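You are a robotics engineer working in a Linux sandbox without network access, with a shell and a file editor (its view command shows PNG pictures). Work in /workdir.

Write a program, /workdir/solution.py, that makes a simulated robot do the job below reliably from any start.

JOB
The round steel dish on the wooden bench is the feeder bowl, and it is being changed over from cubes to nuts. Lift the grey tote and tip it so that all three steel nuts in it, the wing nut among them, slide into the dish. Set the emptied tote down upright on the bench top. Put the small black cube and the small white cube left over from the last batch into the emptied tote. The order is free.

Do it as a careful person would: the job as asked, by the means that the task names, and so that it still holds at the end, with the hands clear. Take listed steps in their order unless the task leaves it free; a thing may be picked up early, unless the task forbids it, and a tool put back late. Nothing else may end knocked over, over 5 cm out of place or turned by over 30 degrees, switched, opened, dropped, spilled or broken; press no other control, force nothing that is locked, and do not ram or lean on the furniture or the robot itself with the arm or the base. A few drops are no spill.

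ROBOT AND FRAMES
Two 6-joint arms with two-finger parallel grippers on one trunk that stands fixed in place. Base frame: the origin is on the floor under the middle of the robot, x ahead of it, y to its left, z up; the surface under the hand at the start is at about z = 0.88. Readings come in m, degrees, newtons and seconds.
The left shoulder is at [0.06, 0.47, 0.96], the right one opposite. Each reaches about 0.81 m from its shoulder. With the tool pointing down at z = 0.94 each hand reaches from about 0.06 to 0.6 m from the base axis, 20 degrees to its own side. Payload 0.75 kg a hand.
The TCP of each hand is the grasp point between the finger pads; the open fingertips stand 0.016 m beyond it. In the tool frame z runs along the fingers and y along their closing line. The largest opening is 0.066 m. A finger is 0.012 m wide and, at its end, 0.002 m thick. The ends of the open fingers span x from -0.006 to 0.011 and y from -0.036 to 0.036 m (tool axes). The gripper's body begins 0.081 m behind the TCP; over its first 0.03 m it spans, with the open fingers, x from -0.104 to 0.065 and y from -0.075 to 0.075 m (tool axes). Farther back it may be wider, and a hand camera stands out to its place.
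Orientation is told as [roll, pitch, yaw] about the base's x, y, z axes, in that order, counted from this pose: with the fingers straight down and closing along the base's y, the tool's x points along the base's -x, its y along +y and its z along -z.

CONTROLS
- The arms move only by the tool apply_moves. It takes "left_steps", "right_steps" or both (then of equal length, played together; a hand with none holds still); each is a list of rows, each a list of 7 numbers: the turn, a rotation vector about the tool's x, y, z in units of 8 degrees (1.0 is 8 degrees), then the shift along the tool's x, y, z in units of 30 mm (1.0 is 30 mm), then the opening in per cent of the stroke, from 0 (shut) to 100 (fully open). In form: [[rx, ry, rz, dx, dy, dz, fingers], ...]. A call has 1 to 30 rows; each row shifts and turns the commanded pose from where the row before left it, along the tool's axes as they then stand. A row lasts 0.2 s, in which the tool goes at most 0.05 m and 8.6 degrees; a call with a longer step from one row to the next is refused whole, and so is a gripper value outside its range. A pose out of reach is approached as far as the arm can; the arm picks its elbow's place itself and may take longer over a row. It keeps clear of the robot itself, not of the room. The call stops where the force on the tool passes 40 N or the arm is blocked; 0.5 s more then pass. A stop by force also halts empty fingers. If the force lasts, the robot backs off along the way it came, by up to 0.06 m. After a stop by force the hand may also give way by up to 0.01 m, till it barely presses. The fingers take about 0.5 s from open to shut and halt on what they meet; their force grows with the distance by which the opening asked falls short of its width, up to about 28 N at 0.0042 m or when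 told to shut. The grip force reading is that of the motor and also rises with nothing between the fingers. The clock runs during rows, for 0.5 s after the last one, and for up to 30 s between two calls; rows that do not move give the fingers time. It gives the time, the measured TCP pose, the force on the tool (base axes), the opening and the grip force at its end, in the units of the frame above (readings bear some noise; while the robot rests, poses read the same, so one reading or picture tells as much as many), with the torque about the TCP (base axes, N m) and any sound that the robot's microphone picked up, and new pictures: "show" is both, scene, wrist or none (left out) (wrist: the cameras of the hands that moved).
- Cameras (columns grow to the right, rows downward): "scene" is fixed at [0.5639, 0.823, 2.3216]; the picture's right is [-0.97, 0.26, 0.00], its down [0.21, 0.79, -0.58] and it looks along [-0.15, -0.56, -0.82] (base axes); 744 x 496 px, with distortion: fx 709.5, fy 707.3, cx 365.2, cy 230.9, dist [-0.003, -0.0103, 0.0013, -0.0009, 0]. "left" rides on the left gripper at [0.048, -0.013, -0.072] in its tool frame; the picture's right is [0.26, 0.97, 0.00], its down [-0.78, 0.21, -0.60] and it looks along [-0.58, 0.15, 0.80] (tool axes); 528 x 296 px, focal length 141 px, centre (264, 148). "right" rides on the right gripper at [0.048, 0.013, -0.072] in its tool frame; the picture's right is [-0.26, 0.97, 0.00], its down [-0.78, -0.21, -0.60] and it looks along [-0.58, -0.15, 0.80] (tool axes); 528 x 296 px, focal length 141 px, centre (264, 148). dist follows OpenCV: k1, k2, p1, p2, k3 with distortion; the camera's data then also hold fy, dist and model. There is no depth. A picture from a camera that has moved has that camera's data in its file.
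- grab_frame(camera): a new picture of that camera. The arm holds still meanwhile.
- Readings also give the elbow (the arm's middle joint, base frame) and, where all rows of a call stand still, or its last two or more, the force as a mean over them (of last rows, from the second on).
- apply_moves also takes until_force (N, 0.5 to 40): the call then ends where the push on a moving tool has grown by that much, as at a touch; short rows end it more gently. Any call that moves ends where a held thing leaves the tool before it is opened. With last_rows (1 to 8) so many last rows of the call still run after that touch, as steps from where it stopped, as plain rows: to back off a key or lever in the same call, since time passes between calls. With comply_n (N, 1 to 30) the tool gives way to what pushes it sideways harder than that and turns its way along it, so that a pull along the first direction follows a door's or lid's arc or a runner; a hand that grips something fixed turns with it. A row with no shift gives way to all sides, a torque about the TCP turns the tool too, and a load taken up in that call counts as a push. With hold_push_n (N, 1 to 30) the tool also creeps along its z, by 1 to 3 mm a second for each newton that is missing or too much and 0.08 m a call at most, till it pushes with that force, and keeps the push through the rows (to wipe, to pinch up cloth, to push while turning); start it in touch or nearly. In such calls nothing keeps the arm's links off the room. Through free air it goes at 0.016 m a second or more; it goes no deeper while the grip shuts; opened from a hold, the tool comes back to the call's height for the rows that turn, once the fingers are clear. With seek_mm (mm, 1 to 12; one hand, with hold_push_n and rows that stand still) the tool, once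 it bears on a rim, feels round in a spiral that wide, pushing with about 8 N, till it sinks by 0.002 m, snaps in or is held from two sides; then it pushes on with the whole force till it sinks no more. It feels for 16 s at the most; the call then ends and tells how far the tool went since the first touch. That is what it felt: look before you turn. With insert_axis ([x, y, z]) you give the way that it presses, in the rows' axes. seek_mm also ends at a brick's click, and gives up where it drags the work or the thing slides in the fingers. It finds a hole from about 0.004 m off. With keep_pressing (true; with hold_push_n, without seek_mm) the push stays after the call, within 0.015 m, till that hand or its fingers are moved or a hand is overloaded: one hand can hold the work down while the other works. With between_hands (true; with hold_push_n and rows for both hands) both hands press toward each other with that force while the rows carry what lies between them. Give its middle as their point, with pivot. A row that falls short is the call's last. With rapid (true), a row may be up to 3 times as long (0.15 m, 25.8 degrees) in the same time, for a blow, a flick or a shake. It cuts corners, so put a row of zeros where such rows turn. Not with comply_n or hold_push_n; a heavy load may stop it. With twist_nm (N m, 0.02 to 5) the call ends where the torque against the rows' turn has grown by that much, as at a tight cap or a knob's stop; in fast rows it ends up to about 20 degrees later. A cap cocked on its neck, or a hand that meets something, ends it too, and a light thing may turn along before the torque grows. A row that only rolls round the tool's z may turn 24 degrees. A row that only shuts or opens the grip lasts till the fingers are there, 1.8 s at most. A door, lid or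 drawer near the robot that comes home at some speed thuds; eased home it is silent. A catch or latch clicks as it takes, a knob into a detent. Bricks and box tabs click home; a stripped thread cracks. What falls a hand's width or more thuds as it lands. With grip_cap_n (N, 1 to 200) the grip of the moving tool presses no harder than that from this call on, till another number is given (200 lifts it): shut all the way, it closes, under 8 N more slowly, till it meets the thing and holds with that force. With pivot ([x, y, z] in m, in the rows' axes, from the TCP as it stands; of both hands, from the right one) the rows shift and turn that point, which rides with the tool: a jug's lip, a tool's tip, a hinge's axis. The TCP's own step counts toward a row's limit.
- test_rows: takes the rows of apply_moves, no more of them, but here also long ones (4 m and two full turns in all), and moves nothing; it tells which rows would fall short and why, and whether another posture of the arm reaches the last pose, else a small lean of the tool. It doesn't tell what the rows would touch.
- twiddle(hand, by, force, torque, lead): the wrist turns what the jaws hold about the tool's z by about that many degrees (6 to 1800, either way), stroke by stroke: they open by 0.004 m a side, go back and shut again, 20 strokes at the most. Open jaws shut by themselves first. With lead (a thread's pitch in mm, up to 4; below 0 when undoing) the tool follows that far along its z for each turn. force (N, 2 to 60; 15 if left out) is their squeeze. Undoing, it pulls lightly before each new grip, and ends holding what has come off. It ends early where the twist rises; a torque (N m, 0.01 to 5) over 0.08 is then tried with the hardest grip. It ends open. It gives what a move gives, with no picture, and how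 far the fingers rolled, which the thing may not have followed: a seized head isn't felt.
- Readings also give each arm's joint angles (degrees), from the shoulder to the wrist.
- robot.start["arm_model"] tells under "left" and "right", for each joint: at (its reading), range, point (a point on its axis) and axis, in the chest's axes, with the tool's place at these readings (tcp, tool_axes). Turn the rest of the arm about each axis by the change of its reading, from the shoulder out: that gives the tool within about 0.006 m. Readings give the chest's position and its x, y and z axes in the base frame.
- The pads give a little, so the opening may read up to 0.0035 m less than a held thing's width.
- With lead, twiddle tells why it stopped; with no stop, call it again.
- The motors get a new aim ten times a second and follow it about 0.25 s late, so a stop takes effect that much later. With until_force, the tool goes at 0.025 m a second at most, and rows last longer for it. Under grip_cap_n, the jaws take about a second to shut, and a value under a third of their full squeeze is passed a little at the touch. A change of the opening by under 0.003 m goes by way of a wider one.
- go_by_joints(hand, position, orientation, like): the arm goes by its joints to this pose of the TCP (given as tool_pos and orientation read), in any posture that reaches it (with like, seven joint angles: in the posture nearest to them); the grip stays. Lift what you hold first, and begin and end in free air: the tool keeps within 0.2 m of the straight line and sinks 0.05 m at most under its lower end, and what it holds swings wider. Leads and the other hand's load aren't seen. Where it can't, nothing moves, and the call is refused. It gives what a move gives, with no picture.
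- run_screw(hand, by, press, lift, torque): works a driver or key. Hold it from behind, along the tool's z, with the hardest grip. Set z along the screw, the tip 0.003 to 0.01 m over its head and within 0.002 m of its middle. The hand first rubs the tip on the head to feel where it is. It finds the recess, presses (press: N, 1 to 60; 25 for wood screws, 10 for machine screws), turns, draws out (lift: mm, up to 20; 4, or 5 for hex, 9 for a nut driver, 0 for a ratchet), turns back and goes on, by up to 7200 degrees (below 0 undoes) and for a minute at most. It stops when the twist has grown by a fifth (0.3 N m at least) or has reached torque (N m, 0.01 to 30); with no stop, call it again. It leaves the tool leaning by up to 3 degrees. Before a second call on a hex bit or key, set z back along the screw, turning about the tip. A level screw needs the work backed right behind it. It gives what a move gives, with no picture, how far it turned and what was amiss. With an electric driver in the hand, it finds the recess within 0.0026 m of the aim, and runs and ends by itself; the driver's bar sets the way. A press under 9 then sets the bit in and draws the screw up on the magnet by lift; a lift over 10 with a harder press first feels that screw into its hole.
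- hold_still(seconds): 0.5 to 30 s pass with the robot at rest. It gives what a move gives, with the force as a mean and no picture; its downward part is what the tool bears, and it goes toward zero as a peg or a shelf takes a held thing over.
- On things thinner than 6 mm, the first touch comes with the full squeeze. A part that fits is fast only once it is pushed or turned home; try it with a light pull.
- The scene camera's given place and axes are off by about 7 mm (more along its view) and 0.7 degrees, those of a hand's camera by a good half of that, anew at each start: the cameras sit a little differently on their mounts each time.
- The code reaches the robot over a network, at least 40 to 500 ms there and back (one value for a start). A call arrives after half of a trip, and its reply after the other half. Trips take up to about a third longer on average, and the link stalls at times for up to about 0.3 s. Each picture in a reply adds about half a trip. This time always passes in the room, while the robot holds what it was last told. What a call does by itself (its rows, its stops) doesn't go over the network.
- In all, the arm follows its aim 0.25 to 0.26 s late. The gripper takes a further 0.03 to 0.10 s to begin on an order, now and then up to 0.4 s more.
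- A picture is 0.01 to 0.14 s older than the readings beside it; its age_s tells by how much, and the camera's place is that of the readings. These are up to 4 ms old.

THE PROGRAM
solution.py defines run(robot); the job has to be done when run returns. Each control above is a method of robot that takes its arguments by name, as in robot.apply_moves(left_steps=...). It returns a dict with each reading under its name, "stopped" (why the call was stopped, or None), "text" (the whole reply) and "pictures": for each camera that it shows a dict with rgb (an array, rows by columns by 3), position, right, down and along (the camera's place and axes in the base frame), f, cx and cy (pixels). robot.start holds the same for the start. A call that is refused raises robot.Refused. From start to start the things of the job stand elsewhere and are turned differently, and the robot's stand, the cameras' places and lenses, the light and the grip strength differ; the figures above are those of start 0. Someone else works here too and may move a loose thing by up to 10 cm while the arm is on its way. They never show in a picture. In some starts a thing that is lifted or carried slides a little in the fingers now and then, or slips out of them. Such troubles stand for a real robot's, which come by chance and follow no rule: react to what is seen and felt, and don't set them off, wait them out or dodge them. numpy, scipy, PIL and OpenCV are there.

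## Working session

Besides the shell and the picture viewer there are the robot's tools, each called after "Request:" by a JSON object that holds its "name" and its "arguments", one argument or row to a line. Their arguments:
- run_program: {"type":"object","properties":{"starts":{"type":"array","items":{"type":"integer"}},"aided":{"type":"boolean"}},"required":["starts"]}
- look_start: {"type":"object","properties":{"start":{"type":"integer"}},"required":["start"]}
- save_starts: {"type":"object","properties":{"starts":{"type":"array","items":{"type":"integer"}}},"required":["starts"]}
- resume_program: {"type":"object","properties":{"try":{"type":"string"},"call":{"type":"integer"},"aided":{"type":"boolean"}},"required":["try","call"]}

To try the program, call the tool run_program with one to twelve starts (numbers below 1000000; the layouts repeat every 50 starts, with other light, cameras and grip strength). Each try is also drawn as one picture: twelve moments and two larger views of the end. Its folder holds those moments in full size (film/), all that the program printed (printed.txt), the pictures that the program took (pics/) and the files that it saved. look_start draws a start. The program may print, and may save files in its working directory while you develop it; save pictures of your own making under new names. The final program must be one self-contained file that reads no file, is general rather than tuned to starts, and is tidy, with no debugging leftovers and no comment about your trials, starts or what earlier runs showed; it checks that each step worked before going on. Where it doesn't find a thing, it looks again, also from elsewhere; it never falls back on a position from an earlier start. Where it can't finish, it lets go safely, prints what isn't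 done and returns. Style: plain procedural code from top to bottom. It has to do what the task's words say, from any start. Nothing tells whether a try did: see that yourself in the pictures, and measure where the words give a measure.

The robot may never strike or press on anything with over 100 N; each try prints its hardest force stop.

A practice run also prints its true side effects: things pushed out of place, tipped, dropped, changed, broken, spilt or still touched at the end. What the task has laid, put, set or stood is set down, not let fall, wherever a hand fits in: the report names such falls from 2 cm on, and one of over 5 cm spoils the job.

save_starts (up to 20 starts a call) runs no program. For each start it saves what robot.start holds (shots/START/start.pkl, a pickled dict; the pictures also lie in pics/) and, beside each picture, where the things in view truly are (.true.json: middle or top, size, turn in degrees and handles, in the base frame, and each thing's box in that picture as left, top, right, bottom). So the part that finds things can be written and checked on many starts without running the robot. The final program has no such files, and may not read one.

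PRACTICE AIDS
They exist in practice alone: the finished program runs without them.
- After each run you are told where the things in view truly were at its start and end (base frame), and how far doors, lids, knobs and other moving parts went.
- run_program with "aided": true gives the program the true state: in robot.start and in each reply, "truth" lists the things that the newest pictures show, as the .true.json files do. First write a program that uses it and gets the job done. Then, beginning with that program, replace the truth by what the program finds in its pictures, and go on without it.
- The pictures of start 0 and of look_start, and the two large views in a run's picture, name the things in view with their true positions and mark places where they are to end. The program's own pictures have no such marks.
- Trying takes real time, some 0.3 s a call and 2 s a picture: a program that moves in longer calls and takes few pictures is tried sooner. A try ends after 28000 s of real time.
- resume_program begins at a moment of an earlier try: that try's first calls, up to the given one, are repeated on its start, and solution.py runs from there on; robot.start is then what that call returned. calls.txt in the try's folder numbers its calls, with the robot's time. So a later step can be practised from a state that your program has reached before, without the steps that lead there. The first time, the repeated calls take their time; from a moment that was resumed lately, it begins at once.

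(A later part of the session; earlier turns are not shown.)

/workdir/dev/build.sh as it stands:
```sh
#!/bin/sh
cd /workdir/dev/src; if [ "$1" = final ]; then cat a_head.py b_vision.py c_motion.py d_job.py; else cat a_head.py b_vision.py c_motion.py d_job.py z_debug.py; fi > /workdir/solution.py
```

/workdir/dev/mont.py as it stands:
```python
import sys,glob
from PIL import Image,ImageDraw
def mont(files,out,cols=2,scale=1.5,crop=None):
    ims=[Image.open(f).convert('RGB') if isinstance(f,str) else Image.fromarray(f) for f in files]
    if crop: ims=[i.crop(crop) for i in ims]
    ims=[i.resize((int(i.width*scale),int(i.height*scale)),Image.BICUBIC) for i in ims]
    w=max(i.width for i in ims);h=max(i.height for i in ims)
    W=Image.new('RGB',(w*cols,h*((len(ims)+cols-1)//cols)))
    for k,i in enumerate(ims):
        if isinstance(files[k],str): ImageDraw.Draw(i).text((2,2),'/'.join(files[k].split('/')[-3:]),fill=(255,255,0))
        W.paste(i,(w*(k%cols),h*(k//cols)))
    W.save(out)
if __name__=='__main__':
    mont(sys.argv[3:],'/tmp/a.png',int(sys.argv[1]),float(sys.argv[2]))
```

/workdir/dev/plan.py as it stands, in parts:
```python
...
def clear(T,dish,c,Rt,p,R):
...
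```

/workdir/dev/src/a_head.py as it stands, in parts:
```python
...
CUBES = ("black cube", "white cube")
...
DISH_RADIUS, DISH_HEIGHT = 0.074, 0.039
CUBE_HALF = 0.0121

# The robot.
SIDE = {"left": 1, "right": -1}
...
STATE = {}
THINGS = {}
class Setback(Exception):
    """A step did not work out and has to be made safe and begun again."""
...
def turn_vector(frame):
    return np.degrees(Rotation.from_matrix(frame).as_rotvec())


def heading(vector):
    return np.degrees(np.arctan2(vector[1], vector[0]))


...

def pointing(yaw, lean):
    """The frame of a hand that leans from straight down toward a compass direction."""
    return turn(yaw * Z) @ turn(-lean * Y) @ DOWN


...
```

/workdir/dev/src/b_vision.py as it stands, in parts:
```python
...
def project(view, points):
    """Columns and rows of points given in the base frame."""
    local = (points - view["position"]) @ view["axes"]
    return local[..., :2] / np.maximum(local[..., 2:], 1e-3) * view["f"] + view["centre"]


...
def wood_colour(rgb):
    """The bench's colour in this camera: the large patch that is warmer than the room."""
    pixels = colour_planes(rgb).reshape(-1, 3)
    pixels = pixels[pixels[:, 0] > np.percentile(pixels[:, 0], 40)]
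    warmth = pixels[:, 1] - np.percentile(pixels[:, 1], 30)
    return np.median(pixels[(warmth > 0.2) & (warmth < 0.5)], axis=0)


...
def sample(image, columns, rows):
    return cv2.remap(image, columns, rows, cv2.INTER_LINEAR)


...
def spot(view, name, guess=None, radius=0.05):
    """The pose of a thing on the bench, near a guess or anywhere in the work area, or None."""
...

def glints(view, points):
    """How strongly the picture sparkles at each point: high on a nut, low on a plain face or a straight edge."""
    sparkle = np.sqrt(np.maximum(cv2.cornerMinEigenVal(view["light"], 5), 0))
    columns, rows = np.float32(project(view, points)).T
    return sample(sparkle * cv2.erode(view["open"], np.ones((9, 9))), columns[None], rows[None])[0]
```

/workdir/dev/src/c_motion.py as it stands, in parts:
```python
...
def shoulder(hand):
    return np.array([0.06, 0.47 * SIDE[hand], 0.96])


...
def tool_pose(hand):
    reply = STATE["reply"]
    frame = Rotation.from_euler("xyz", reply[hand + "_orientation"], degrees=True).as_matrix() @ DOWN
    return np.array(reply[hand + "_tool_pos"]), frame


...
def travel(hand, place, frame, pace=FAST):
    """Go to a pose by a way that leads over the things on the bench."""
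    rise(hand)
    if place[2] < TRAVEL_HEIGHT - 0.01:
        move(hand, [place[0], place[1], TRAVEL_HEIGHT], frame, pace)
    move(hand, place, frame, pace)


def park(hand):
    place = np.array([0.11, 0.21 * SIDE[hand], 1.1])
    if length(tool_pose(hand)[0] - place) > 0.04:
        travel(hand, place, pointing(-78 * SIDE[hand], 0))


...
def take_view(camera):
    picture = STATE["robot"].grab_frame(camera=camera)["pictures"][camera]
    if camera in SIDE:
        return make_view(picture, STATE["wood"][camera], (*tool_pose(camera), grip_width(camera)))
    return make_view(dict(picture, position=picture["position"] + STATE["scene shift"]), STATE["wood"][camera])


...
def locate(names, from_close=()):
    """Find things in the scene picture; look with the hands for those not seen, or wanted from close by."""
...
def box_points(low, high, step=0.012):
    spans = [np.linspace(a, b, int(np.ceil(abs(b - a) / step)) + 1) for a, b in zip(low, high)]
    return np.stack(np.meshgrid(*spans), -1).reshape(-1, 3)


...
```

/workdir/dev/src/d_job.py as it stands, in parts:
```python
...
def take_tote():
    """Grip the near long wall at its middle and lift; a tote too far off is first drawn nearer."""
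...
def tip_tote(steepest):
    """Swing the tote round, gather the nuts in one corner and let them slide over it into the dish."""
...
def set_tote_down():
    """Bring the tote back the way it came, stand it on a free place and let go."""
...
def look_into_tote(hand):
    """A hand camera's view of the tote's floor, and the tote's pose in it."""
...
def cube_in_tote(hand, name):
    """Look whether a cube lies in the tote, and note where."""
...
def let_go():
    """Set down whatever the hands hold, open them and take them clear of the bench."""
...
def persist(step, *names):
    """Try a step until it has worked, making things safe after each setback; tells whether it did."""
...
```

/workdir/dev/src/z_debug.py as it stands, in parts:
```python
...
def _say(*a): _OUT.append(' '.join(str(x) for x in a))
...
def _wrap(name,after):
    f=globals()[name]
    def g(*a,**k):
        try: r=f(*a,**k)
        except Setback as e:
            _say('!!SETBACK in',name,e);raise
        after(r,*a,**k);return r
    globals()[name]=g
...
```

```bash
cd /workdir && cat dev/src/c_motion.py dev/src/z_debug.py
```

```text
# ---------------------------------------------------------------- arms

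def shoulder(hand):
    return np.array([0.06, 0.47 * SIDE[hand], 0.96])


def joints_for(hand, place, frame):
    """The six joint angles of a pose; out of reach, those of the arm stretched toward it."""
    wrist = place - HAND * frame[:, 2] - shoulder(hand)
    upper, crook = length(UPPER_ARM), np.arctan2(UPPER_ARM[0], UPPER_ARM[2])
    bend = np.arccos(np.clip((wrist @ wrist - upper ** 2 - FOREARM ** 2) / (2 * upper * FOREARM), -1, 0.956))
    lean = np.arctan2(length(wrist[:2]), wrist[2]) - np.arctan2(FOREARM * np.sin(bend), upper + FOREARM * np.cos(bend))
    forearm = turn(heading(wrist) * Z) @ turn(np.degrees(lean + bend) * Y)
    return np.r_[heading(wrist), np.degrees([lean - crook, bend + crook]),
                 Rotation.from_matrix(forearm.T @ frame).as_euler("ZYZ", degrees=True)]


def pose_for(hand, joints):
    upper = turn(joints[0] * Z) @ turn(joints[1] * Y)
    forearm = upper @ turn(joints[2] * Y)
    frame = forearm @ Rotation.from_euler("ZYZ", joints[3:], degrees=True).as_matrix()
    return shoulder(hand) + upper @ UPPER_ARM + FOREARM * forearm[:, 2] + HAND * frame[:, 2], frame


def slack(hand, place, frame):
    """How many degrees the joint nearest to its limit has to spare in a pose."""
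    joints = joints_for(hand, place, frame)
    return min((joints - JOINTS_LOW).min(), (JOINTS_HIGH - joints).min())


def tool_pose(hand):
    reply = STATE["reply"]
    frame = Rotation.from_euler("xyz", reply[hand + "_orientation"], degrees=True).as_matrix() @ DOWN
    return np.array(reply[hand + "_tool_pos"]), frame


def grip_width(hand):
    return STATE["reply"][hand + "_grip_width"]


def holds(hand):
    """Whether the fingers squeeze their load, and at the width that it should have."""
    low, high = GOOD_WIDTH[STATE[hand]["load"]]
    return low < grip_width(hand) < high and STATE["reply"][hand + "_grasp_force"] > 8


def play(hand, poses):
    """Send one row for each pose and check the load; tells whether all rows were played."""
    arm, rows = STATE[hand], []
    for place, frame in poses:
        last_place, last_frame = arm["command"]
        rows.append(np.r_[turn_vector(last_frame.T @ frame) / 8, last_frame.T @ (place - last_place) / 0.03,
                          arm["opening"]].tolist())
        arm["command"] = place, frame
    STATE["reply"] = reply = STATE["robot"].apply_moves(**{hand + "_steps": rows})
    cut_short = bool(reply["stopped"]) or "out of reach" in reply["text"]
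    if cut_short:
        arm["command"] = tool_pose(hand)
    if arm["firm"] and not holds(hand):
        arm["firm"] = False
        raise Setback(f"the {arm['load']} slipped")
    return not cut_short


def glide(hand, place, frame, pace):
    """Lead the command to a pose, with all joints turning evenly and without dipping on the way."""
    arm = STATE[hand]
    start = joints_for(hand, *arm["command"])
    end = np.clip(joints_for(hand, place, frame), JOINTS_LOW - 2, JOINTS_HIGH + 2)
    probes = [pose_for(hand, joints) for joints in np.linspace(start, end, 9)]
    rows = 8 * max(max(length(b[0] - a[0]) / 0.045, length(turn_vector(a[1].T @ b[1])) / 7.8)
                   for a, b in zip(probes, probes[1:]))
    rows = int(max(rows, abs(end - start).max() / 9) / pace) + 1
    path = []
    for share in np.arange(1, rows + 1) / rows:
        point, facing = pose_for(hand, start + share * (end - start))
        point[2] = max(point[2], (1 - share) * probes[0][0][2] + share * probes[-1][0][2])
        path.append((point, facing))
    batch = 6 if arm["firm"] else 30
    return all(play(hand, path[i:i + batch]) for i in range(0, rows, batch))


def move(hand, place, frame, pace=FAST, within=None):
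    """Bring a hand to a pose. The soft joints trail, so the command leads by what they lacked before."""
    arm, place = STATE[hand], np.array(place, float)
    if slack(hand, place, frame) < 0:
        raise Setback(f"the {hand} hand can't reach {np.round(place, 2)}")
    if length(place - tool_pose(hand)[0]) > 0.06:
        arm["lead"], arm["twist"] = (0.014 if arm["load"] == "tote" else 0.004) * Z, np.zeros(3)
    halt = None
    for _ in range(5):
        arrived = glide(hand, place + arm["lead"], turn(arm["twist"]) @ frame, pace)
        here, facing = tool_pose(hand)
        if not arrived:
            if halt is not None and length(here - halt) < 0.01:
                break
            halt, pace = here, min(pace, EASY)
            continue
        lag = arm["command"][0] - here
        if lag[2] < -0.018 or length(lag[:2]) > 0.03:
            arm["command"] = here, facing
            break
        arm["lead"] = np.clip(lag, [-0.015, -0.015, -0.012], [0.015, 0.015, 0.045])
        arm["twist"] = np.clip(turn_vector(arm["command"][1] @ facing.T), -4, 4)
        if within is None or length(place - here) < within:
            return
    if length(place - here) > 0.02:
        raise Setback(f"the {hand} arm is blocked")


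def lower(hand, place, frame):
    """Let a load down toward a place in small steps, until the hand stays behind because the load bears."""
    arm = STATE[hand]
    point, facing = np.r_[(place + arm["lead"])[:2], arm["command"][0][2]], turn(arm["twist"]) @ frame
    arm["firm"] = False
    while tool_pose(hand)[0][2] - point[2] < 0.016:
        point = point - 0.007 * Z
        if point[2] < place[2] - 0.06:
            raise Setback(f"the {arm['load']} found no footing")
        glide(hand, point, facing, SLOW)
    glide(hand, point + 0.014 * Z, facing, SLOW)


def set_fingers(hand, opening):
    arm = STATE[hand]
    arm["opening"] = opening
    if opening:
        arm["load"], arm["firm"] = None, False
    for _ in range(3):
        if play(hand, [arm["command"]] * 3):
            break


def rise(hand):
    """Take a hand straight up until it is above the things on the bench."""
    place, frame = tool_pose(hand)
    if place[2] < TRAVEL_HEIGHT - 0.02:
        place[2] = TRAVEL_HEIGHT + 0.015
        for _ in range(3):
            if glide(hand, place, frame, FAST):
                break


def travel(hand, place, frame, pace=FAST):
    """Go to a pose by a way that leads over the things on the bench."""
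    rise(hand)
    if place[2] < TRAVEL_HEIGHT - 0.01:
        move(hand, [place[0], place[1], TRAVEL_HEIGHT], frame, pace)
    move(hand, place, frame, pace)


def park(hand):
    place = np.array([0.11, 0.21 * SIDE[hand], 1.1])
    if length(tool_pose(hand)[0] - place) > 0.04:
        travel(hand, place, pointing(-78 * SIDE[hand], 0))


# ---------------------------------------------------------------- looking

def take_view(camera):
    picture = STATE["robot"].grab_frame(camera=camera)["pictures"][camera]
    if camera in SIDE:
        return make_view(picture, STATE["wood"][camera], (*tool_pose(camera), grip_width(camera)))
    return make_view(dict(picture, position=picture["position"] + STATE["scene shift"]), STATE["wood"][camera])


def note(view, names):
    """Put on the map those of the named things that a view shows; gives the names of the rest."""
    missing = []
    for name in names:
        pose = spot(view, name)
        if pose:
            THINGS[name] = np.r_[pose[0][:2], BENCH], turn(heading(pose[1][:, 0]) * Z)
        else:
            missing.append(name)
    return missing


def calibrate(tote):
    """Bring the map up to date, and shift it and the scene camera so that the tote is where a hand has found it."""
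    if "tote" not in note(take_view("scene"), SHAPE):
        shift = (tote - THINGS["tote"][0]) * [1, 1, 0]
        STATE["scene shift"] += shift
        THINGS.update({name: (place + shift, frame) for name, (place, frame) in THINGS.items()})
    THINGS["tote"] = np.r_[tote[:2], BENCH], THINGS["tote"][1]


def align(view):
    """Correct the pose of a hand's camera so that it sees the tote where the map has it."""
    seen = spot(view, "tote", THINGS["tote"])
    if not seen:
        return view
    error = THINGS["tote"][1] @ seen[1].T
    return dict(view, position=THINGS["tote"][0] + error @ (view["position"] - seen[0]), axes=error @ view["axes"])


def locate(names, from_close=()):
    """Find things in the scene picture; look with the hands for those not seen, or wanted from close by."""
    for hand in SIDE:
        park(hand)
    missing = note(take_view("scene"), [name for name in names if name not in from_close]) + list(from_close)
    for hand in ("left", "right") if missing == ["white cube"] else ("right", "left"):
        for x, y, z, yaw, lean in ((0.26, 0.29, 1.14, 10, 8), (0.39, 0.27, 1.14, 10, 22), (0.48, 0.2, 1.09, 35, 25)):
            if missing:
                travel(hand, [x, y * SIDE[hand], z], pointing(-yaw * SIDE[hand], lean))
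                view = take_view(hand)
                missing = note(view if "tote" in missing else align(view), missing)
        park(hand)
    if missing:
        raise Setback("can't find the " + " or the ".join(missing))


def close_in(hand, name, stages, looks):
    """Lead a hand through poses that are given relative to a thing, looking from the first few; gives its place."""
    place, frame = THINGS[name]
    layout = frame
    travel(hand, place + frame @ stages[0][0], frame @ stages[0][1])
    for stage, (offset, facing) in enumerate(stages[1:], 1):
        if stage <= looks:
            seen = spot(take_view(hand), name, (place, frame), 0.06 if stage == 1 else 0.025)
            if not seen:
                raise Setback(f"the {name} is not where it was")
            # The wrist is not quite turned as it reads, so directions are taken from the map and the level bench.
            here, frame = tool_pose(hand)[0], seen[1]
            layout = THINGS[name][1] if name == "tote" else righting(frame) @ frame
            place = here + layout @ frame.T @ (seen[0] - here)
        move(hand, place + layout @ offset, frame @ facing, EASY, within=0.004 if stage == len(stages) - 1 else 0.008)
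    return place


# ---------------------------------------------------------------- room to move

def box_points(low, high, step=0.012):
    spans = [np.linspace(a, b, int(np.ceil(abs(b - a) / step)) + 1) for a, b in zip(low, high)]
    return np.stack(np.meshgrid(*spans), -1).reshape(-1, 3)


def hand_points(opening):
    """Points that fill the gripper, in its own axes."""
    half = opening / 100 * 0.033
    boxes = [([-0.112, -0.023, -0.14], [-0.04, 0.023, -0.085]), ([0.03, -0.026, -0.11], [0.066, 0.026, -0.068]),
             ([-0.04, -0.055, -0.14], [0.035, 0.055, -0.08]), ([-0.035, -0.035, -0.22], [0.035, 0.035, -0.14])]
    for side in (-1, 1):
        boxes += [([-0.008, side * half, -0.02], [0.012, side * (half + 0.008), 0.016]),
                  ([-0.02, side * half, -0.045], [0.016, side * (half + 0.024), -0.02]),
                  ([-0.035, side * half, -0.11], [0.02, side * (half + 0.043), -0.045])]
    return np.vstack([box_points(low, high) for low, high in boxes])


def clearance(points):
    """The least distance of some points from the walls of the tote and the dish, and from the work area's bounds."""
    beyond = (abs((points - THINGS["tote"][0]) @ THINGS["tote"][1])[:, :2] - TOTE_HALF).max(axis=1)
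    radial = length((points - THINGS["dish"][0])[:, :2]) - DISH_RADIUS
    gaps = [(WORK_AREA[1][0] - points[:, 0]).min(), (points[:, 1] - WORK_AREA[0][1] + 0.1).min()]
    for outside, height in ((beyond, TOTE_HEIGHT), (radial, DISH_HEIGHT)):
        sideways = np.maximum(np.maximum(outside, -TOTE_FLANGE - outside), 0)
        gaps.append(np.hypot(sideways, np.maximum(points[:, 2] - BENCH - height, 0)).min())
    return min(gaps)


def ease(hand, points, place, frame, stand_off):
    """How much room a hand has at a pose and on the way in: up to 1.4, and 0 or less where there is none."""
    before = place - stand_off * frame[:, 2]
    spare = min(slack(hand, point, frame) for point in (place, before, np.maximum(before, [-9, -9, TRAVEL_HEIGHT])))
    if spare < 5:
        return -1
    room = min(clearance(place + points @ frame.T), clearance((place + before) / 2 + points @ frame.T))
    scores = ramp(spare, 0, 30), ramp(room, 0, 0.035)
    return min(scores) * (1 + 0.4 * max(scores))


import pickle as _pk, time as _time, traceback as _tb, sys as _sys
np.set_printoptions(precision=3,suppress=True,linewidth=250)
_OUT=[];_LOG=[]
def _say(*a): _OUT.append(' '.join(str(x) for x in a))
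def _who():
    return '/'.join(f.name for f in _tb.extract_stack() if f.name in('locate','take_tote','tip_tote','set_tote_down','stow_cube','close_in','let_go','park','see_pour','watch_dish','check_nuts','pick_cube','put_cube','look_into_tote','lower'))
def _wrap(name,after):
    f=globals()[name]
    def g(*a,**k):
        try: r=f(*a,**k)
        except Setback as e:
            _say('!!SETBACK in',name,e);raise
        after(r,*a,**k);return r
    globals()[name]=g
def _amove(r,h,p,R,*a,**k):
    q=STATE['reply'];_say(f"{q['t']:.1f}",_who(),h[0],np.array(q[h+'_tool_pos']),'err',np.int32((tool_pose(h)[0]-p)*1000),'lead',np.int32(STATE[h]['lead']*1000),'F',int(length(q[h+'_ft_force'])),'w',q[h+'_grip_width'],'q',np.int32(np.delete(q[h+'_joint angles'],2)))
class _Proxy:
    def __init__(s,r): s.r=r;s.start=r.start;s.Refused=r.Refused
    def __getattr__(s,n):
        def f(**k):
            r=getattr(s.r,n)(**k)
            for l in r['text'].split('\n'):
                if any(w in l for w in('stopped','out of reach','leant','heard','left the')): _say('!!',r.get('t'),_who(),l[:150])
            for h in SIDE:
                if STATE[h]['load'] and r.get(h+'_grasp_force',99)<16: _say('!!',r.get('t'),_who(),'weak grip',h,r[h+'_grasp_force'],r[h+'_grip_width'],r[h+'_tool_pos'])
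            d={x:y for x,y in r.items() if x not in('text','arm_model')}
            if n=='grab_frame': d={**{x:y for x,y in STATE['reply'].items() if x!='text'},**d}
            _LOG.append((_who(),d));return r
        return f
_wrap('move',_amove)
_wrap('search',lambda r,v,n,*a:_say('    search',n,'scene' if v['sway']==1 else 'wrist',np.round([m[1] for m in r],2),r[0][0][0],np.int32(turn_vector(r[0][0][1]))))
_M=[0]
_wrap('refine',lambda r,*a:_M.append(r[1]))
_wrap('see_held_tote',lambda r,v:_say('    held',r,np.array(_M[-2:]),np.int32(STATE['hold'][0]*1000),np.int32(turn_vector(TOTE_HOLD@STATE['hold'][1].T))))
_wrap('plan_pick',lambda r,*a:_say('    pick',r[0],r[1][:,2]))
_wrap('plan_put',lambda r,*a:_say('    put',r and (r[0],r[1][:,2])))
_wrap('lower',lambda r,h,p,R:_say('    lowered',h,np.int32((tool_pose(h)[0]-p)*1000)))
_wrap('glints',lambda r,*a:_say('    glints',r.max()))
_wrap('see_pour',lambda r,*a:_say('    dish',r))
_wrap('calibrate',lambda r,*a:_say('    shift',STATE['scene shift']))
_wrap('free_place',lambda r,*a:_say('    free',r[0]-THINGS['tote'][0]))
_run=run
def run(robot):
    _LOG.append(('start',robot.start))
    try: _run(_Proxy(robot))
    except Exception: _say('!!CRASH',_tb.format_exc());raise
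    finally:
        _pk.dump(_LOG,open('log.pkl','wb'));open('out.txt','w').write('\n'.join(_OUT)+'\n')
```

```bash
cd /workdir && cat dev/src/d_job.py
```

```text
# ---------------------------------------------------------------- the tote

TOTE_HOLD = pointing(90, 24)
DROOP = turn(-8 * Y)


def stretch(hand, place, frame):
    """How nearly an arm is stretched in a pose: 0 at ease, 1 near the end of its reach."""
    return max(0, (length(place - HAND * frame[:, 2] - shoulder(hand)) - 0.525) / 0.06)


def free_place():
    """Where to stand the tote: near where it stood, clear of the other things and in easy reach of both hands."""
    home, frame = THINGS["home"]
    best = None
    for shift in box_points([-0.06, -0.08, 0], [0.025, 0.08, 0]):
        cost = (length(shift) / 0.08) ** 2 + 3 * stretch("right", home + shift + frame @ TOTE_GRIP, frame @ TOTE_HOLD) ** 2
        for hand, side in SIDE.items():
            cost += 3 * stretch(hand, home + shift - 0.01 * side * Y, frame @ pointing(-90 * side, 35)) ** 2
        for name, (place, _) in THINGS.items():
            if name == "dish" or (name in CUBES and name not in STATE["stowed"]):
                gap = (abs((place - home - shift) @ frame)[:2] - TOTE_HALF).max()
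                cost += 3 * np.exp(-(gap - (DISH_RADIUS if name == "dish" else 0.025)) / 0.015)
        if best is None or cost < best[0]:
            best = cost, home + shift
    return best[1], frame


def hand_for_tote(place, frame):
    """The right hand's pose that brings the held tote to a pose."""
    offset, hand_frame = STATE["hold"]
    return place + frame @ TOTE_GRIP + offset, frame @ hand_frame


def held_tote():
    """The pose of the held tote, going by the right hand's readings."""
    offset, hand_frame = STATE["hold"]
    place, facing = tool_pose("right")
    frame = facing @ hand_frame.T
    return place - offset - frame @ TOTE_GRIP, frame


def see_held_tote(view):
    """Measure how the tote lies in the hand, as this camera has it; tells whether it was made out."""
    guess = held_tote()
    pivot = guess[0] + guess[1] @ TOTE_GRIP
    matches = [refine(view, "tote", guess, pivot, size * np.array([0.02, 0.02, 0.02, 0, 7, 7, 7]), tries)
               for size, tries in ((0.4, 600), (1, 6000))]
    (place, frame), merit = max(matches, key=lambda match: match[1])
    if merit < 0.33:
        return False
    here, facing = tool_pose("right")
    STATE["hold"] = here - place - frame @ TOTE_GRIP, frame.T @ facing
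    return True


def take_tote():
    """Grip the near long wall at its middle and lift; a tote too far off is first drawn nearer."""
    place, frame = THINGS["tote"]
    THINGS.setdefault("home", (place, frame))
    far = stretch("right", place + frame @ TOTE_GRIP, frame @ TOTE_HOLD)
    grip = TOTE_GRIP - 0.08 * Y if far > 1.15 else TOTE_GRIP
    stages = [(grip + offset, TOTE_HOLD) for offset in ([0, -0.1, 0.13], [0, -0.04, 0.09], [0, 0, 0])]
    place = close_in("right", "tote", stages, 2)
    set_fingers("right", 0)
    if not 0.002 < grip_width("right") < 0.017:
        raise Setback("the fingers missed the tote's wall")
    calibrate(place)
    place, frame = THINGS["tote"]
    here, facing = tool_pose("right")
    STATE["right"]["load"], STATE["trail"], STATE["stood"] = "tote", [], False
    STATE["first hold"] = STATE["hold"] = here - place - frame @ TOTE_GRIP, DROOP @ frame.T @ facing
    if far > 1.15:
        raise Setback("the tote has to be drawn nearer")
    nearer = -0.05 * min(far, 1) * frame[:, 0]
    level = frame @ STATE["hold"][1]
    move("right", here + nearer + 0.03 * Z, level, SLOW, within=0.012)
    if not holds("right"):
        raise Setback("the tote slipped")
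    STATE["right"]["firm"] = True
    move("right", here + nearer + [-0.01, -0.02, 0.11], level, SLOW, within=0.02)


def carry(place, frame, pace=EASY):
    """Move the hand that holds the tote, and remember the way back."""
    STATE["trail"].append(tool_pose("right"))
    move("right", place, frame, pace)


def pouring_pose(dish, direction, tilt, height):
    """The right hand's pose that holds the tote's lip at a height over the dish's rim, short of its middle."""
    frame = tipped(direction, tilt, 21)
    lip = dish + (DISH_HEIGHT + height) * Z - 0.022 * turn(direction * Z) @ X
    return hand_for_tote(lip - frame @ TOTE_LIP, frame)


def watch_dish(bearing):
    """Hold the left hand's camera low over the bench, looking at the dish along a compass direction."""
    frame = pointing(bearing, 73)
    places = [THINGS["dish"][0] + 0.17 * Z - distance * turn(bearing * Z) @ X for distance in (0.36, 0.4, 0.45, 0.5)]
    travel("left", max(places, key=lambda place: min(slack("left", place, frame), 22)), frame)


def see_pour(dish):
    """Look with the left hand at the held tote and the dish; gives the place of the dish, or None."""
    view = take_view("left")
    if not see_held_tote(view):
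        return None
    seen = spot(view, "dish", (dish, np.eye(3)), 0.04) or spot(view, "dish", (dish, np.eye(3)), 0.13)
    if not seen:
        return None
    # The picture gives the dish's direction well, but its distance only roughly; the map helps where they agree.
    ray = seen[0] + DISH_HEIGHT * seen[1][:, 2] - view["position"]
    mapped = THINGS["dish"][0] + DISH_HEIGHT * Z
    excess = length(ray) - length(mapped - view["position"])
    trust = 0.7 * ramp(abs(excess), 0.09, 0.05)
    return view["position"] + ray * (1 - trust * excess / length(ray)) - DISH_HEIGHT * Z


def tip_tote(steepest):
    """Swing the tote round, gather the nuts in one corner and let them slide over it into the dish."""
    for place, attitude, pace in (((0.35, -0.12, 1.14), (-40, 0, 0), EASY), ((0.41, -0.15, 1.17), (-90, 22, 10), EASY),
                                  ((0.44, -0.16, 1.22), (-98, 58, 22), SLOW), ((0.45, -0.16, 1.23), (-98, 70, 42), SLOW)):
        carry(place, tipped(*attitude) @ STATE["hold"][1], pace)
    dish = THINGS["dish"][0]
    direction = heading(dish - shoulder("right")) - 134
    move("right", *pouring_pose(dish + [-0.03, 0.02, 0], direction, 80, 0.11), EASY, within=0.02)
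    STATE["trail"].append(tool_pose("right"))
    for bearing in (-82, -97, -72):
        watch_dish(bearing)
        seen = see_pour(dish)
        if seen is not None:
            break
    else:
        raise Setback("can't see the tote over the dish")

    stages = [(82, 0.075), (93, 0.042), (101, 0.03)] + [(tilt, 0.02) for tilt in np.linspace(108, steepest, 5)]
    stage, dish = 0, seen
    for _ in range(3 * len(stages)):
        tilt, height = stages[stage]
        direction = heading(dish - shoulder("right")) - 134
        move("right", *pouring_pose(dish, direction, tilt, height), SLOW if tilt < 100 else SLOW / 2, within=0.007)
        if stage == len(stages) - 1:
            STATE["robot"].hold_still(seconds=1)
            STATE["pours"] += 1
            move("right", *pouring_pose(dish, direction, 115, 0.06), EASY)
            return
        seen = see_pour(dish)
        if seen is not None and (tilt < 100 or length(seen - dish) > 0.02):
            dish = seen
        miss = length(pouring_pose(dish, direction, tilt, height)[0] - tool_pose("right")[0])
        if miss < 0.015:
            stage += 1
        elif miss > 0.04:
            stage = 0
    raise Setback("the tote won't stay over the dish")


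def set_tote_down():
    """Bring the tote back the way it came, stand it on a free place and let go."""
    park("left")
    firm = STATE["right"]["firm"]
    while len(STATE["trail"]) > 1:
        place, frame = STATE["trail"][-1]
        move("right", place + (0 if firm else 0.03) * Z, frame, EASY)
        STATE["trail"].pop()
        if len(STATE["trail"]) == 3:
            note(take_view("scene"), ("dish", *CUBES))
    stand, frame = free_place()
    STATE["hold"] = STATE["first hold"]
    place, facing = hand_for_tote(stand, frame)
    if firm:
        move("right", place + 0.09 * Z, facing, EASY)
        if see_held_tote(take_view("scene")):
            level, facing = hand_for_tote(stand, frame)
            place[:2] = level[:2]
        move("right", place + 0.03 * Z, facing, SLOW, within=0.008)
    else:
        # A tote that has slid hangs askew from its flange, so its far side lands first.
        facing = frame @ DROOP.T @ frame.T @ facing
        for offset in ([0.04, -0.01, 0.16], [0.04, 0, 0.125], [0, 0, 0.09], [0, 0, 0.05]):
            if tool_pose("right")[0][2] > place[2] + offset[2]:
                move("right", place + offset, facing, SLOW)
    lower("right", place, facing)
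    THINGS["tote"], STATE["stood"] = (stand, frame), True
    set_fingers("right", 100)
    move("right", place + frame @ [0, -0.06, 0.11], facing)


def outlook(hand):
    """The pose, relative to the tote, from which a hand sees the tote's floor."""
    place, frame = THINGS["tote"]
    poses = [(np.array([0, SIDE[hand] * back, 0.18]), pointing(-82 * SIDE[hand], lean))
             for back, lean in ((0.06, 14), (0.08, 20), (0.11, 28))]
    return max(poses, key=lambda pose: min(slack(hand, place + frame @ pose[0], frame @ pose[1]), 12))


def look_into_tote(hand):
    """A hand camera's view of the tote's floor, and the tote's pose in it."""
    place, frame = THINGS["tote"]
    offset, facing = outlook(hand)
    travel(hand, place + frame @ offset, frame @ facing)
    view = take_view(hand)
    seen = spot(view, "tote", THINGS["tote"])
    if not seen:
        raise Setback("the tote is not standing where it should")
    return view, seen


def nuts_in_tote():
    view, (place, frame) = look_into_tote("right")
    floor = box_points([-0.08, -0.13, 0.009], [0.08, 0.13, 0.009], 0.003)
    return glints(view, place + floor @ frame.T).max() > 0.05


def empty_tote(attempt):
    locate(("tote", "dish"))
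    full = not STATE["pours"] or nuts_in_tote()
    if full or not STATE["stood"]:
        take_tote()
        if full:
            tip_tote(138 if STATE["pours"] else 133)
        set_tote_down()
        if nuts_in_tote():
            raise Setback("there are still nuts in the tote")
    dish = THINGS["dish"][0]
    facing = pointing(heading(dish - shoulder("right")), 20)
    travel("right", dish + [0, 0, 0.01] - facing @ [0.0, 0, 0.12], facing)
    take_view("right")


# ---------------------------------------------------------------- the cubes

CUBE_OPENING, RELEASE_OPENING = 80, 58


def cube_grip(frame):
    """The TCP's place on a cube, such that the fingers cross its middle and their tips stay off the bench."""
    return 0.0185 * Z - frame @ [0.0025, 0, 0.006]


def plan_pick(name):
    """The hand, and its frame relative to the cube, that has the most room to take a cube."""
    place, frame = THINGS[name]
    points = hand_points(CUBE_OPENING)
    options = []
    for hand, side, askew, lean in itertools.product(SIDE, (0, 90, 180, 270), (-20, -10, 0, 10, 20), range(0, 41, 10)):
        facing = frame @ pointing(side + askew, lean)
        room = ease(hand, points, place + cube_grip(facing), facing, 0.13)
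        options.append((room - 0.003 * abs(lean - 24) - 0.0008 * askew ** 2, hand, side + askew, lean))
    score, hand, yaw, lean = max(options)
    if score < -0.5:
        raise Setback(f"the {name} is out of reach")
    return hand, pointing(yaw, lean)


def plan_put(hand):
    """The hand's pose, relative to the tote, that has the most room to put a cube on its floor, or None."""
    tote, frame = THINGS["tote"]
    points = hand_points(RELEASE_OPENING)
    options = []
    for y, lean in itertools.product(np.linspace(-0.06, 0.06, 13), (20, 25, 30, 35)):
        facing = pointing(-90 * SIDE[hand], lean)
        place = [0, y, TOTE_FLOOR] + cube_grip(facing)
        if all(np.hypot(other[0], other[1] - y) > 0.05 for other in STATE["stowed"].values()):
            options.append((ease(hand, points, tote + frame @ place, frame @ facing, 0.15), (place, facing)))
    score, pose = max(options, key=lambda option: option[0])
    return pose if score > 0 else None


def cube_in_tote(hand, name):
    """Look whether a cube lies in the tote, and note where."""
    view, (tote, frame) = look_into_tote(hand)
    seen = spot(view, name, (tote, frame), 0.14)
    if seen and (abs((seen[0] - tote) @ frame)[:2] < TOTE_LIP[:2]).all():
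        STATE["stowed"][name] = (seen[0] - tote) @ frame
    return name in STATE["stowed"]


def stow_cube(attempt, name):
    locate(("tote", "dish"))
    if name in STATE["carried"] and any(cube_in_tote(hand, name) or park(hand) for hand in SIDE):
        return
    locate([name], from_close=[name] * (attempt % 2))
    hand, frame = plan_pick(name)
    if not plan_put(hand):
        take_tote()
        set_tote_down()
        raise Setback("the tote had to be brought within reach")

    STATE[hand]["opening"] = CUBE_OPENING
    close_in(hand, name, [(cube_grip(frame) - back * frame[:, 2], frame) for back in (0.13, 0.045, 0)], 2)
    set_fingers(hand, 0)
    STATE[hand]["load"] = name
    if not holds(hand):
        raise Setback(f"the fingers missed the {name}")
    STATE["carried"][name] = here, facing = tool_pose(hand)
    STATE[hand]["firm"] = True
    move(hand, here + 0.05 * Z, facing, SLOW)

    place, frame = plan_put(hand)
    close_in(hand, "tote", [outlook(hand), (place - 0.15 * frame[:, 2], frame), (place + 0.014 * Z, frame)], 1)
    here, facing = tool_pose(hand)
    lower(hand, here - 0.014 * Z, facing)
    set_fingers(hand, RELEASE_OPENING)
    move(hand, here - 0.14 * facing[:, 2] + 0.02 * Z, facing, EASY)
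    STATE[hand]["opening"] = 100
    if not cube_in_tote(hand, name):
        raise Setback(f"the {name} is not to be seen in the tote")


# ---------------------------------------------------------------- the job

def let_go():
    """Set down whatever the hands hold, open them and take them clear of the bench."""
    for hand in SIDE:
        load = STATE[hand]["load"]
        if load == "tote" and grip_width(hand) > GOOD_WIDTH[load][0]:
            set_tote_down()
        elif load in STATE["carried"] and holds(hand):
            place, facing = STATE["carried"][load]
            travel(hand, place + 0.01 * Z, facing, EASY)
            lower(hand, place, facing)
        if STATE[hand]["opening"] == 0:
            set_fingers(hand, RELEASE_OPENING)
        rise(hand)
        STATE[hand]["opening"] = 100
        park(hand)


def persist(step, *names):
    """Try a step until it has worked, making things safe after each setback; tells whether it did."""
    for attempt in range(6):
        try:
            let_go()
            step(attempt, *names)
            return True
        except Setback as setback:
            print(f"Setback: {setback}.")
    return False


def begin(robot):
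    THINGS.clear()
    STATE.clear()
    STATE.update(robot=robot, reply=robot.start, pours=0, stood=True, carried={}, stowed={})
    STATE["scene shift"] = np.zeros(3)
    STATE["wood"] = {camera: wood_colour(picture["rgb"]) for camera, picture in robot.start["pictures"].items()}
    for hand in SIDE:
        STATE[hand] = {"command": tool_pose(hand), "opening": 100, "lead": np.zeros(3), "twist": np.zeros(3),
                       "load": None, "firm": False}


def run(robot):
    begin(robot)
    if persist(empty_tote):
        for name in CUBES:
            persist(stow_cube, name)
    let_go()
```

```bash
cd /workdir/dev && cat vt.py pv.py t15.py t16.py; ls /workdir /workdir/runs 2>/dev/null | head -80
```

```text
import pickle,json,glob,time,sys,os
D=os.path.dirname(os.path.abspath(__file__))
exec(''.join(open(D+'/src/'+f+'.py').read() for f in('a_head','b_vision','c_motion','d_job')))
_mk=make_view
def make_view(p,*a):
    v=_mk(p,*a);v['rgb']=p['rgb'];return v
from mont import mont
np.set_printoptions(precision=3,suppress=True,linewidth=220)
def draw(view,items,scale=2,base=None):
    im=cv2.resize(view['rgb'] if base is None else base,None,fx=scale,fy=scale,interpolation=cv2.INTER_CUBIC)
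    for name,m in items:
        s=SHAPE[name];eye=m['frame'].T@(view['position']-m['place'])
        a=((eye-s[:,:3])*s[:,6:9]).sum(1)>0;b=((eye-s[:,:3])*s[:,9:12]).sum(1)>0
        uv=(project(view,m['place']+s[:,:3]@m['frame'].T)+.5)*scale-.5
        for p,i,j,w in zip(uv,a,b,s[:,12]):
            if (i!=j or (i and w>0)) and abs(p).max()<1e4: cv2.circle(im,tuple(int(round(x*8)) for x in p),10,(255,0,0) if i!=j else (0,255,0),-1,cv2.LINE_AA,3)
    return im
def shot(s):
    r=pickle.load(open(f'{D}/../shots/{s}/start.pkl','rb'))
    T=[t for c in('scene','left','right') for t in json.load(open(f'{D}/../shots/{s}/pics/000_{c}.true.json'))['things']]
    return r,truths(T)
def truths(T):
    o={}
    for t in T:
        n={'grey tote':'tote','steel parts dish':'dish'}.get(t['name'])
        if t['name']=='cube' and t['centre'][1]<.55: n='white cube' if t['centre'][1]>0 else 'black cube'
        if n: o[n]=t
    return o
def pose(r,h): return np.array(r[h+'_tool_pos']),Rotation.from_euler('xyz',r[h+'_orientation'],degrees=True).as_matrix()@DOWN
def mv(r,c,r0): return make_view(r['pictures'][c],wood_colour(r0['pictures'][c]['rgb']),None if c=='scene' else (*pose(r,c),r[c+'_grip_width']))
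def log(d): return pickle.load(open(f'{D}/../runs/{d}/log.pkl','rb'))
from scipy.optimize import least_squares
def true_tote(t,R0):
    def f(v):
        R=turn(v)@R0;a=-R[:,1];n=np.hypot(a[0],a[1])
        return np.r_[((np.degrees(np.arctan2(a[1],a[0]))-t['yaw']+180)%360-180)*n,np.degrees(np.arccos(np.clip(R[2,2],-1,1)))-t['tilt'],(np.abs(R[2])@[.2,.3,.12]-np.diff(t['foot_top_z'])[0])*700,v*.03]
    R=turn(least_squares(f,np.full(3,.1)).x)@R0
    return np.array(t['centre'])-.06*R[:,2],R
from vt import *
def views(d,cam=None,key=''):
    L=log(d);r0=L[0][1]
    for i,(w,r) in enumerate(L[1:]):
        for c in r.get('pictures',{}):
            if (cam is None or c in cam) and key in w: yield w,r,c,r0
def label(im,t): im=im.copy();cv2.putText(im,t,(4,14),0,.5,(255,255,0),1);return im
if __name__=='__main__':
    d,cam,key,a,b,cols,sc=sys.argv[1:8]
    ims=[label(r['pictures'][c]['rgb'],f"{r['t']:.0f} {c}") for w,r,c,r0 in views(d,cam,key.replace('-','')) if float(a)<=r['t']<=float(b)]
    print(len(ims));mont(ims,'/tmp/a.png',int(cols),float(sc))
from pv import *
ims=[];D=[]
for d in [x.split('/')[-1] for x in sorted(glob.glob('../runs/01[01]*'))]:
    for w,r,c,r0 in views(d,'right'):
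        if w=='':
            v=mv(r,c,r0);g=np.r_[truths(r0['truth'])['dish']['centre'][:2],BENCH];(p,F),m=search(v,'dish',g-.04,g+.04,[0])[0]
            xs=np.linspace(-.08,.08,240);P=np.stack([*np.meshgrid(xs,xs),np.full((240,240),.02)],-1);uv=np.float32(project(v,p+P@F.T))
            D.append(label(cv2.remap(v['rgb'],uv[...,0],uv[...,1],cv2.INTER_CUBIC),f'{d} {m:.2f}'))
        if w!='look_into_tote': continue
        v=mv(r,c,r0);t=truths(r['truth'])['tote'];g=(np.r_[t['centre'][:2],BENCH],turn((t['yaw']+90)*Z))
        p,F=spot(v,'tote',g);fl=box_points([-0.08, -0.13, 0.009], [0.08, 0.13, 0.009], 0.003);G=glints(v,p+fl@F.T)
        im=v['rgb'].copy();cv2.circle(im,tuple(int(x) for x in project(v,p+F@fl[G.argmax()])),10,(255,0,0))
        ims.append(label(im[:200,140:380],f'{d} {G.max():.3f}'))
mont(ims+D,'/tmp/a.png',7,1.1)
from pv import *
def lines(L,n,op):
    ks=[np.uint8(k) for k in(np.ones((1,n)),np.ones((n,1)),np.eye(n),np.eye(n)[::-1])]
    return np.min([cv2.morphologyEx(L,op,k) for k in ks],0)
D=[]
for d in [x.split('/')[-1] for x in sorted(glob.glob('../runs/01[01]*'))]:
    for w,r,c,r0 in views(d,'right'):
        if w=='':
            v=mv(r,c,r0);g=np.r_[truths(r0['truth'])['dish']['centre'][:2],BENCH];(p,F),m=search(v,'dish',g-.04,g+.04,[0])[0]
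            xs=np.arange(-70,71)/1000;x,y=np.meshgrid(xs,xs);P=np.stack([x,y,x*0+.02],-1);uv=np.float32(project(v,p+P@F.T))
            L=cv2.GaussianBlur(sample(v['light'],uv[...,0],uv[...,1]),(0,0),1);gy,gx=np.gradient(L);rr=np.hypot(x,y)
            t=cv2.GaussianBlur(np.minimum(abs(gx*y-gy*x)/(rr+1e-6),.06)*(rr<.057),(0,0),3)
            M=np.uint8(t>.022);n,lab,st,_=cv2.connectedComponentsWithStats(M)
            print(d,'dish',M.sum(),st[1:,4]);im=cv2.remap(v['rgb'],uv[...,0],uv[...,1],cv2.INTER_CUBIC);im[M-cv2.erode(M,None)>0]=255,0,0;D.append(im)
        if w!='look_into_tote': continue
        v=mv(r,c,r0);t=truths(r['truth'])['tote'];g=(np.r_[t['centre'][:2],BENCH],turn((t['yaw']+90)*Z))
        p,F=spot(v,'tote',g);fl=box_points([-0.08, -0.13, 0.009], [0.08, 0.13, 0.009], 0.003)
        u,vv=np.float32(project(v,p+fl@F.T)).T;L=v['light'];op=cv2.erode(v['open'],np.ones((9,9)))
        R=L-cv2.medianBlur(np.uint8(np.clip(L*80+200,0,255)),9)/np.float32(80)+2.5
        Ms=[np.sqrt(np.maximum(cv2.cornerMinEigenVal(L,5),0)),lines(L,7,cv2.MORPH_TOPHAT),lines(L,11,cv2.MORPH_BLACKHAT),cv2.GaussianBlur(abs(R),(0,0),2),np.sqrt(np.maximum(cv2.cornerMinEigenVal(R,7),0))]
        print(d,np.array([sample(m*op,u[None],vv[None]).max() for m in Ms]))
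mont(D,'/tmp/a.png',6,2)
/workdir:
dev
pics
runs
shots
solution.py
start0
summ.py

/workdir/runs:
004_start1
005_start6
006_start0
006_start12
006_start3
006_start5
006_start8
006_start9
007_start14
007_start15
007_start21
007_start3
007_start38
007_start47
008_start0
008_start1
009_start0
009_start1
009_start47
009_start7
010_start0
010_start1
010_start13
010_start22
010_start47
010_start7
011_start0
011_start10
011_start16
011_start2
011_start20
```

```bash
cd /workdir/dev/src && python3 - <<'EOF'
import re
def sub(f,a,b):
    s=open(f).read();assert s.count(a)==1,(f,a[:40],s.count(a));open(f,'w').write(s.replace(a,b))
s=open('b_vision.py').read();i=s.index('def glints')
open('b_vision.py','w').write(s[:i]+'''def glint(view, place, frame):
    """How far the brightest speck on the tote's floor stands out. Nuts sparkle; plain faces and straight edges don't."""
    lines = np.ones((1, 7)), np.ones((7, 1)), np.eye(7), np.eye(7)[::-1]
    sparkle = np.min([cv2.morphologyEx(view["light"], cv2.MORPH_TOPHAT, np.uint8(line)) for line in lines], axis=0)
    floor = place + box_points([-0.08, -0.13, 0.009], [0.08, 0.13, 0.009], 0.002) @ frame.T
    columns, rows = np.float32(project(view, floor)).T
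    return sample(sparkle * cv2.erode(view["open"], np.ones((9, 9))), columns[None], rows[None]).max()


def clutter(view, place, frame):
    """The area, in square millimetres, over which things in the dish break its round shading."""
    x, y = np.meshgrid(*[np.arange(-70, 71) / 1000] * 2)
    inside = place + np.dstack([x, y, np.full_like(x, 0.02)]) @ frame.T
    columns, rows = np.float32(project(view, inside)).transpose(2, 0, 1)
    slope_y, slope_x = np.gradient(cv2.GaussianBlur(sample(view["light"], columns, rows), (0, 0), 1))
    radius = np.hypot(x, y) + 1e-6
    around = np.minimum(abs(slope_x * y - slope_y * x) / radius, 0.06) * (radius < 0.057)
    return (cv2.GaussianBlur(around, (0, 0), 3) > 0.022).sum()
''')
bp='''def box_points(low, high, step=0.012):
    spans = [np.linspace(a, b, int(np.ceil(abs(b - a) / step)) + 1) for a, b in zip(low, high)]
    return np.stack(np.meshgrid(*spans), -1).reshape(-1, 3)


'''
sub('c_motion.py',bp,'')
sub('a_head.py','def pointing(yaw',bp+'def pointing(yaw')
sub('a_head.py','CUBE_HALF = 0.0121\n','CUBE_HALF = 0.0121\nTHREE_NUTS_CLUTTER = 1300\n')
sub('c_motion.py','''    arm, rows = STATE[hand], []
    for place, frame in poses:
        last_place, last_frame = arm["command"]
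        rows.append(np.r_[turn_vector(last_frame.T @ frame) / 8, last_frame.T @ (place - last_place) / 0.03,
                          arm["opening"]].tolist())
        arm["command"] = place, frame
    STATE["reply"] = reply = STATE["robot"].apply_moves(**{hand + "_steps": rows})
    cut_short = bool(reply["stopped"]) or "out of reach" in reply["text"]
    if cut_short:
        arm["command"] = tool_pose(hand)
''','''    arm, rows = STATE[hand], []
    for (last_place, last_frame), (place, frame) in zip([arm["command"]] + poses, poses):
        rows.append(np.r_[turn_vector(last_frame.T @ frame) / 8, last_frame.T @ (place - last_place) / 0.03,
                          arm["opening"]].tolist())
    STATE["reply"] = reply = STATE["robot"].apply_moves(**{hand + "_steps": rows})
    cut_short = bool(reply["stopped"]) or "out of reach" in reply["text"]
    arm["command"] = tool_pose(hand) if cut_short else poses[-1]
''')
s=open('d_job.py').read();i=s.index('def nuts_in_tote');j=s.index('# ---------------------------------------------------------------- the cubes')
open('d_job.py','w').write(s[:i]+'''def nuts_in_dish():
    """Look from close by whether the dish holds as much as three nuts make up."""
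    dish = THINGS["dish"][0]
    facing = pointing(heading(dish - shoulder("right")), 20)
    for back in (0.12, 0.15):
        travel("right", dish + 0.01 * Z - back * facing[:, 2], facing)
        view = take_view("right")
        seen = spot(view, "dish", THINGS["dish"], 0.1)
        if seen and clutter(view, *seen) > THREE_NUTS_CLUTTER:
            return True
    return False


def nuts_in_tote():
    """Look for nuts on the tote's floor; the more speaks for their being out, the clearer a glint has to be."""
    view, seen = look_into_tote("right")
    return glint(view, *seen) > 0.1 * (STATE["pours"] + STATE["dish filled"])


def empty_tote(attempt):
    locate(("tote", "dish"))
    full = not STATE["pours"] or nuts_in_tote()
    if full or not STATE["stood"]:
        take_tote()
        if full:
            tip_tote(138 if STATE["pours"] else 133)
        set_tote_down()
    STATE["dish filled"] = nuts_in_dish()
    if nuts_in_tote():
        raise Setback("there are still nuts in the tote")


'''+s[j:])
sub('d_job.py','''    if name in STATE["carried"] and any(cube_in_tote(hand, name) or park(hand) for hand in SIDE):
        return
''','''    for hand in SIDE if name in STATE["carried"] else ():
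        if cube_in_tote(hand, name):
            return
        park(hand)
''')
s=open('d_job.py').read();i=s.index('def persist')
open('d_job.py','w').write(s[:i]+'''def persist(step, *names):
    """Try a step until it has worked, making things safe after each setback; tells whether it did."""
    for attempt in range(6):
        try:
            let_go()
            if step:
                step(attempt, *names)
            return True
        except (Setback, STATE["robot"].Refused) as setback:
            print(f"Setback: {setback}.")
    return False


def begin(robot):
    THINGS.clear()
    STATE.clear()
    STATE.update({"robot": robot, "reply": robot.start, "scene shift": np.zeros(3),
                  "pours": 0, "stood": True, "dish filled": False, "carried": {}, "stowed": {}})
    STATE["wood"] = {camera: wood_colour(picture["rgb"]) for camera, picture in robot.start["pictures"].items()}
    for hand in SIDE:
        STATE[hand] = {"command": tool_pose(hand), "opening": 100, "lead": np.zeros(3), "twist": np.zeros(3),
                       "load": None, "firm": False}


def run(robot):
    begin(robot)
    emptied = persist(empty_tote)
    done = {"tote emptied and set down": emptied, "three nuts seen in the dish": STATE["dish filled"]}
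    for name in CUBES:
        done[name + " put into the tote"] = emptied and persist(stow_cube, name)
    done["hands clear"] = persist(None)
    for part, worked in done.items():
        print("Done:" if worked else "NOT DONE:", part)
''')
sub('z_debug.py',"_wrap('glints',lambda r,*a:_say('    glints',r.max()))","_wrap('glint',lambda r,*a:_say('    glint',r))\n_wrap('clutter',lambda r,*a:_say('    clutter',r))\n_wrap('cube_in_tote',lambda r,h,n:_say('    in tote',n,STATE['stowed'].get(n)))")
sub('z_debug.py',"'check_nuts',","'nuts_in_dish',")
EOF
../build.sh; cat /workdir/summ.py; python3 -c "import sys;sys.path.insert(0,'/workdir');import solution"
```

```text
import json,pickle,sys,numpy as np
for s in range(50):
    d=pickle.load(open(f'shots/{s}/start.pkl','rb'))
    T=json.load(open(f'shots/{s}/pics/000_scene.true.json'))['things']
    g=lambda n:[t for t in T if t['name']==n]
    to=g('grey tote')[0]; c=np.array(to['centre'])
    r=lambda t:np.round(np.array(t['centre'])-c,3)[:2].tolist()
    print(s,to['centre'],to['yaw'],'dish',[r(t) for t in g('steel parts dish')],'cubes',[r(t) for t in g('cube') if t['centre'][1]<0.55],'R',np.round(d['right_tool_pos'],2),'cam',np.round(d['pictures']['scene']['position'],2), np.round(np.array(g('side bench top')[0]['top'])-c,2)[:2] if s<2 else '')
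```

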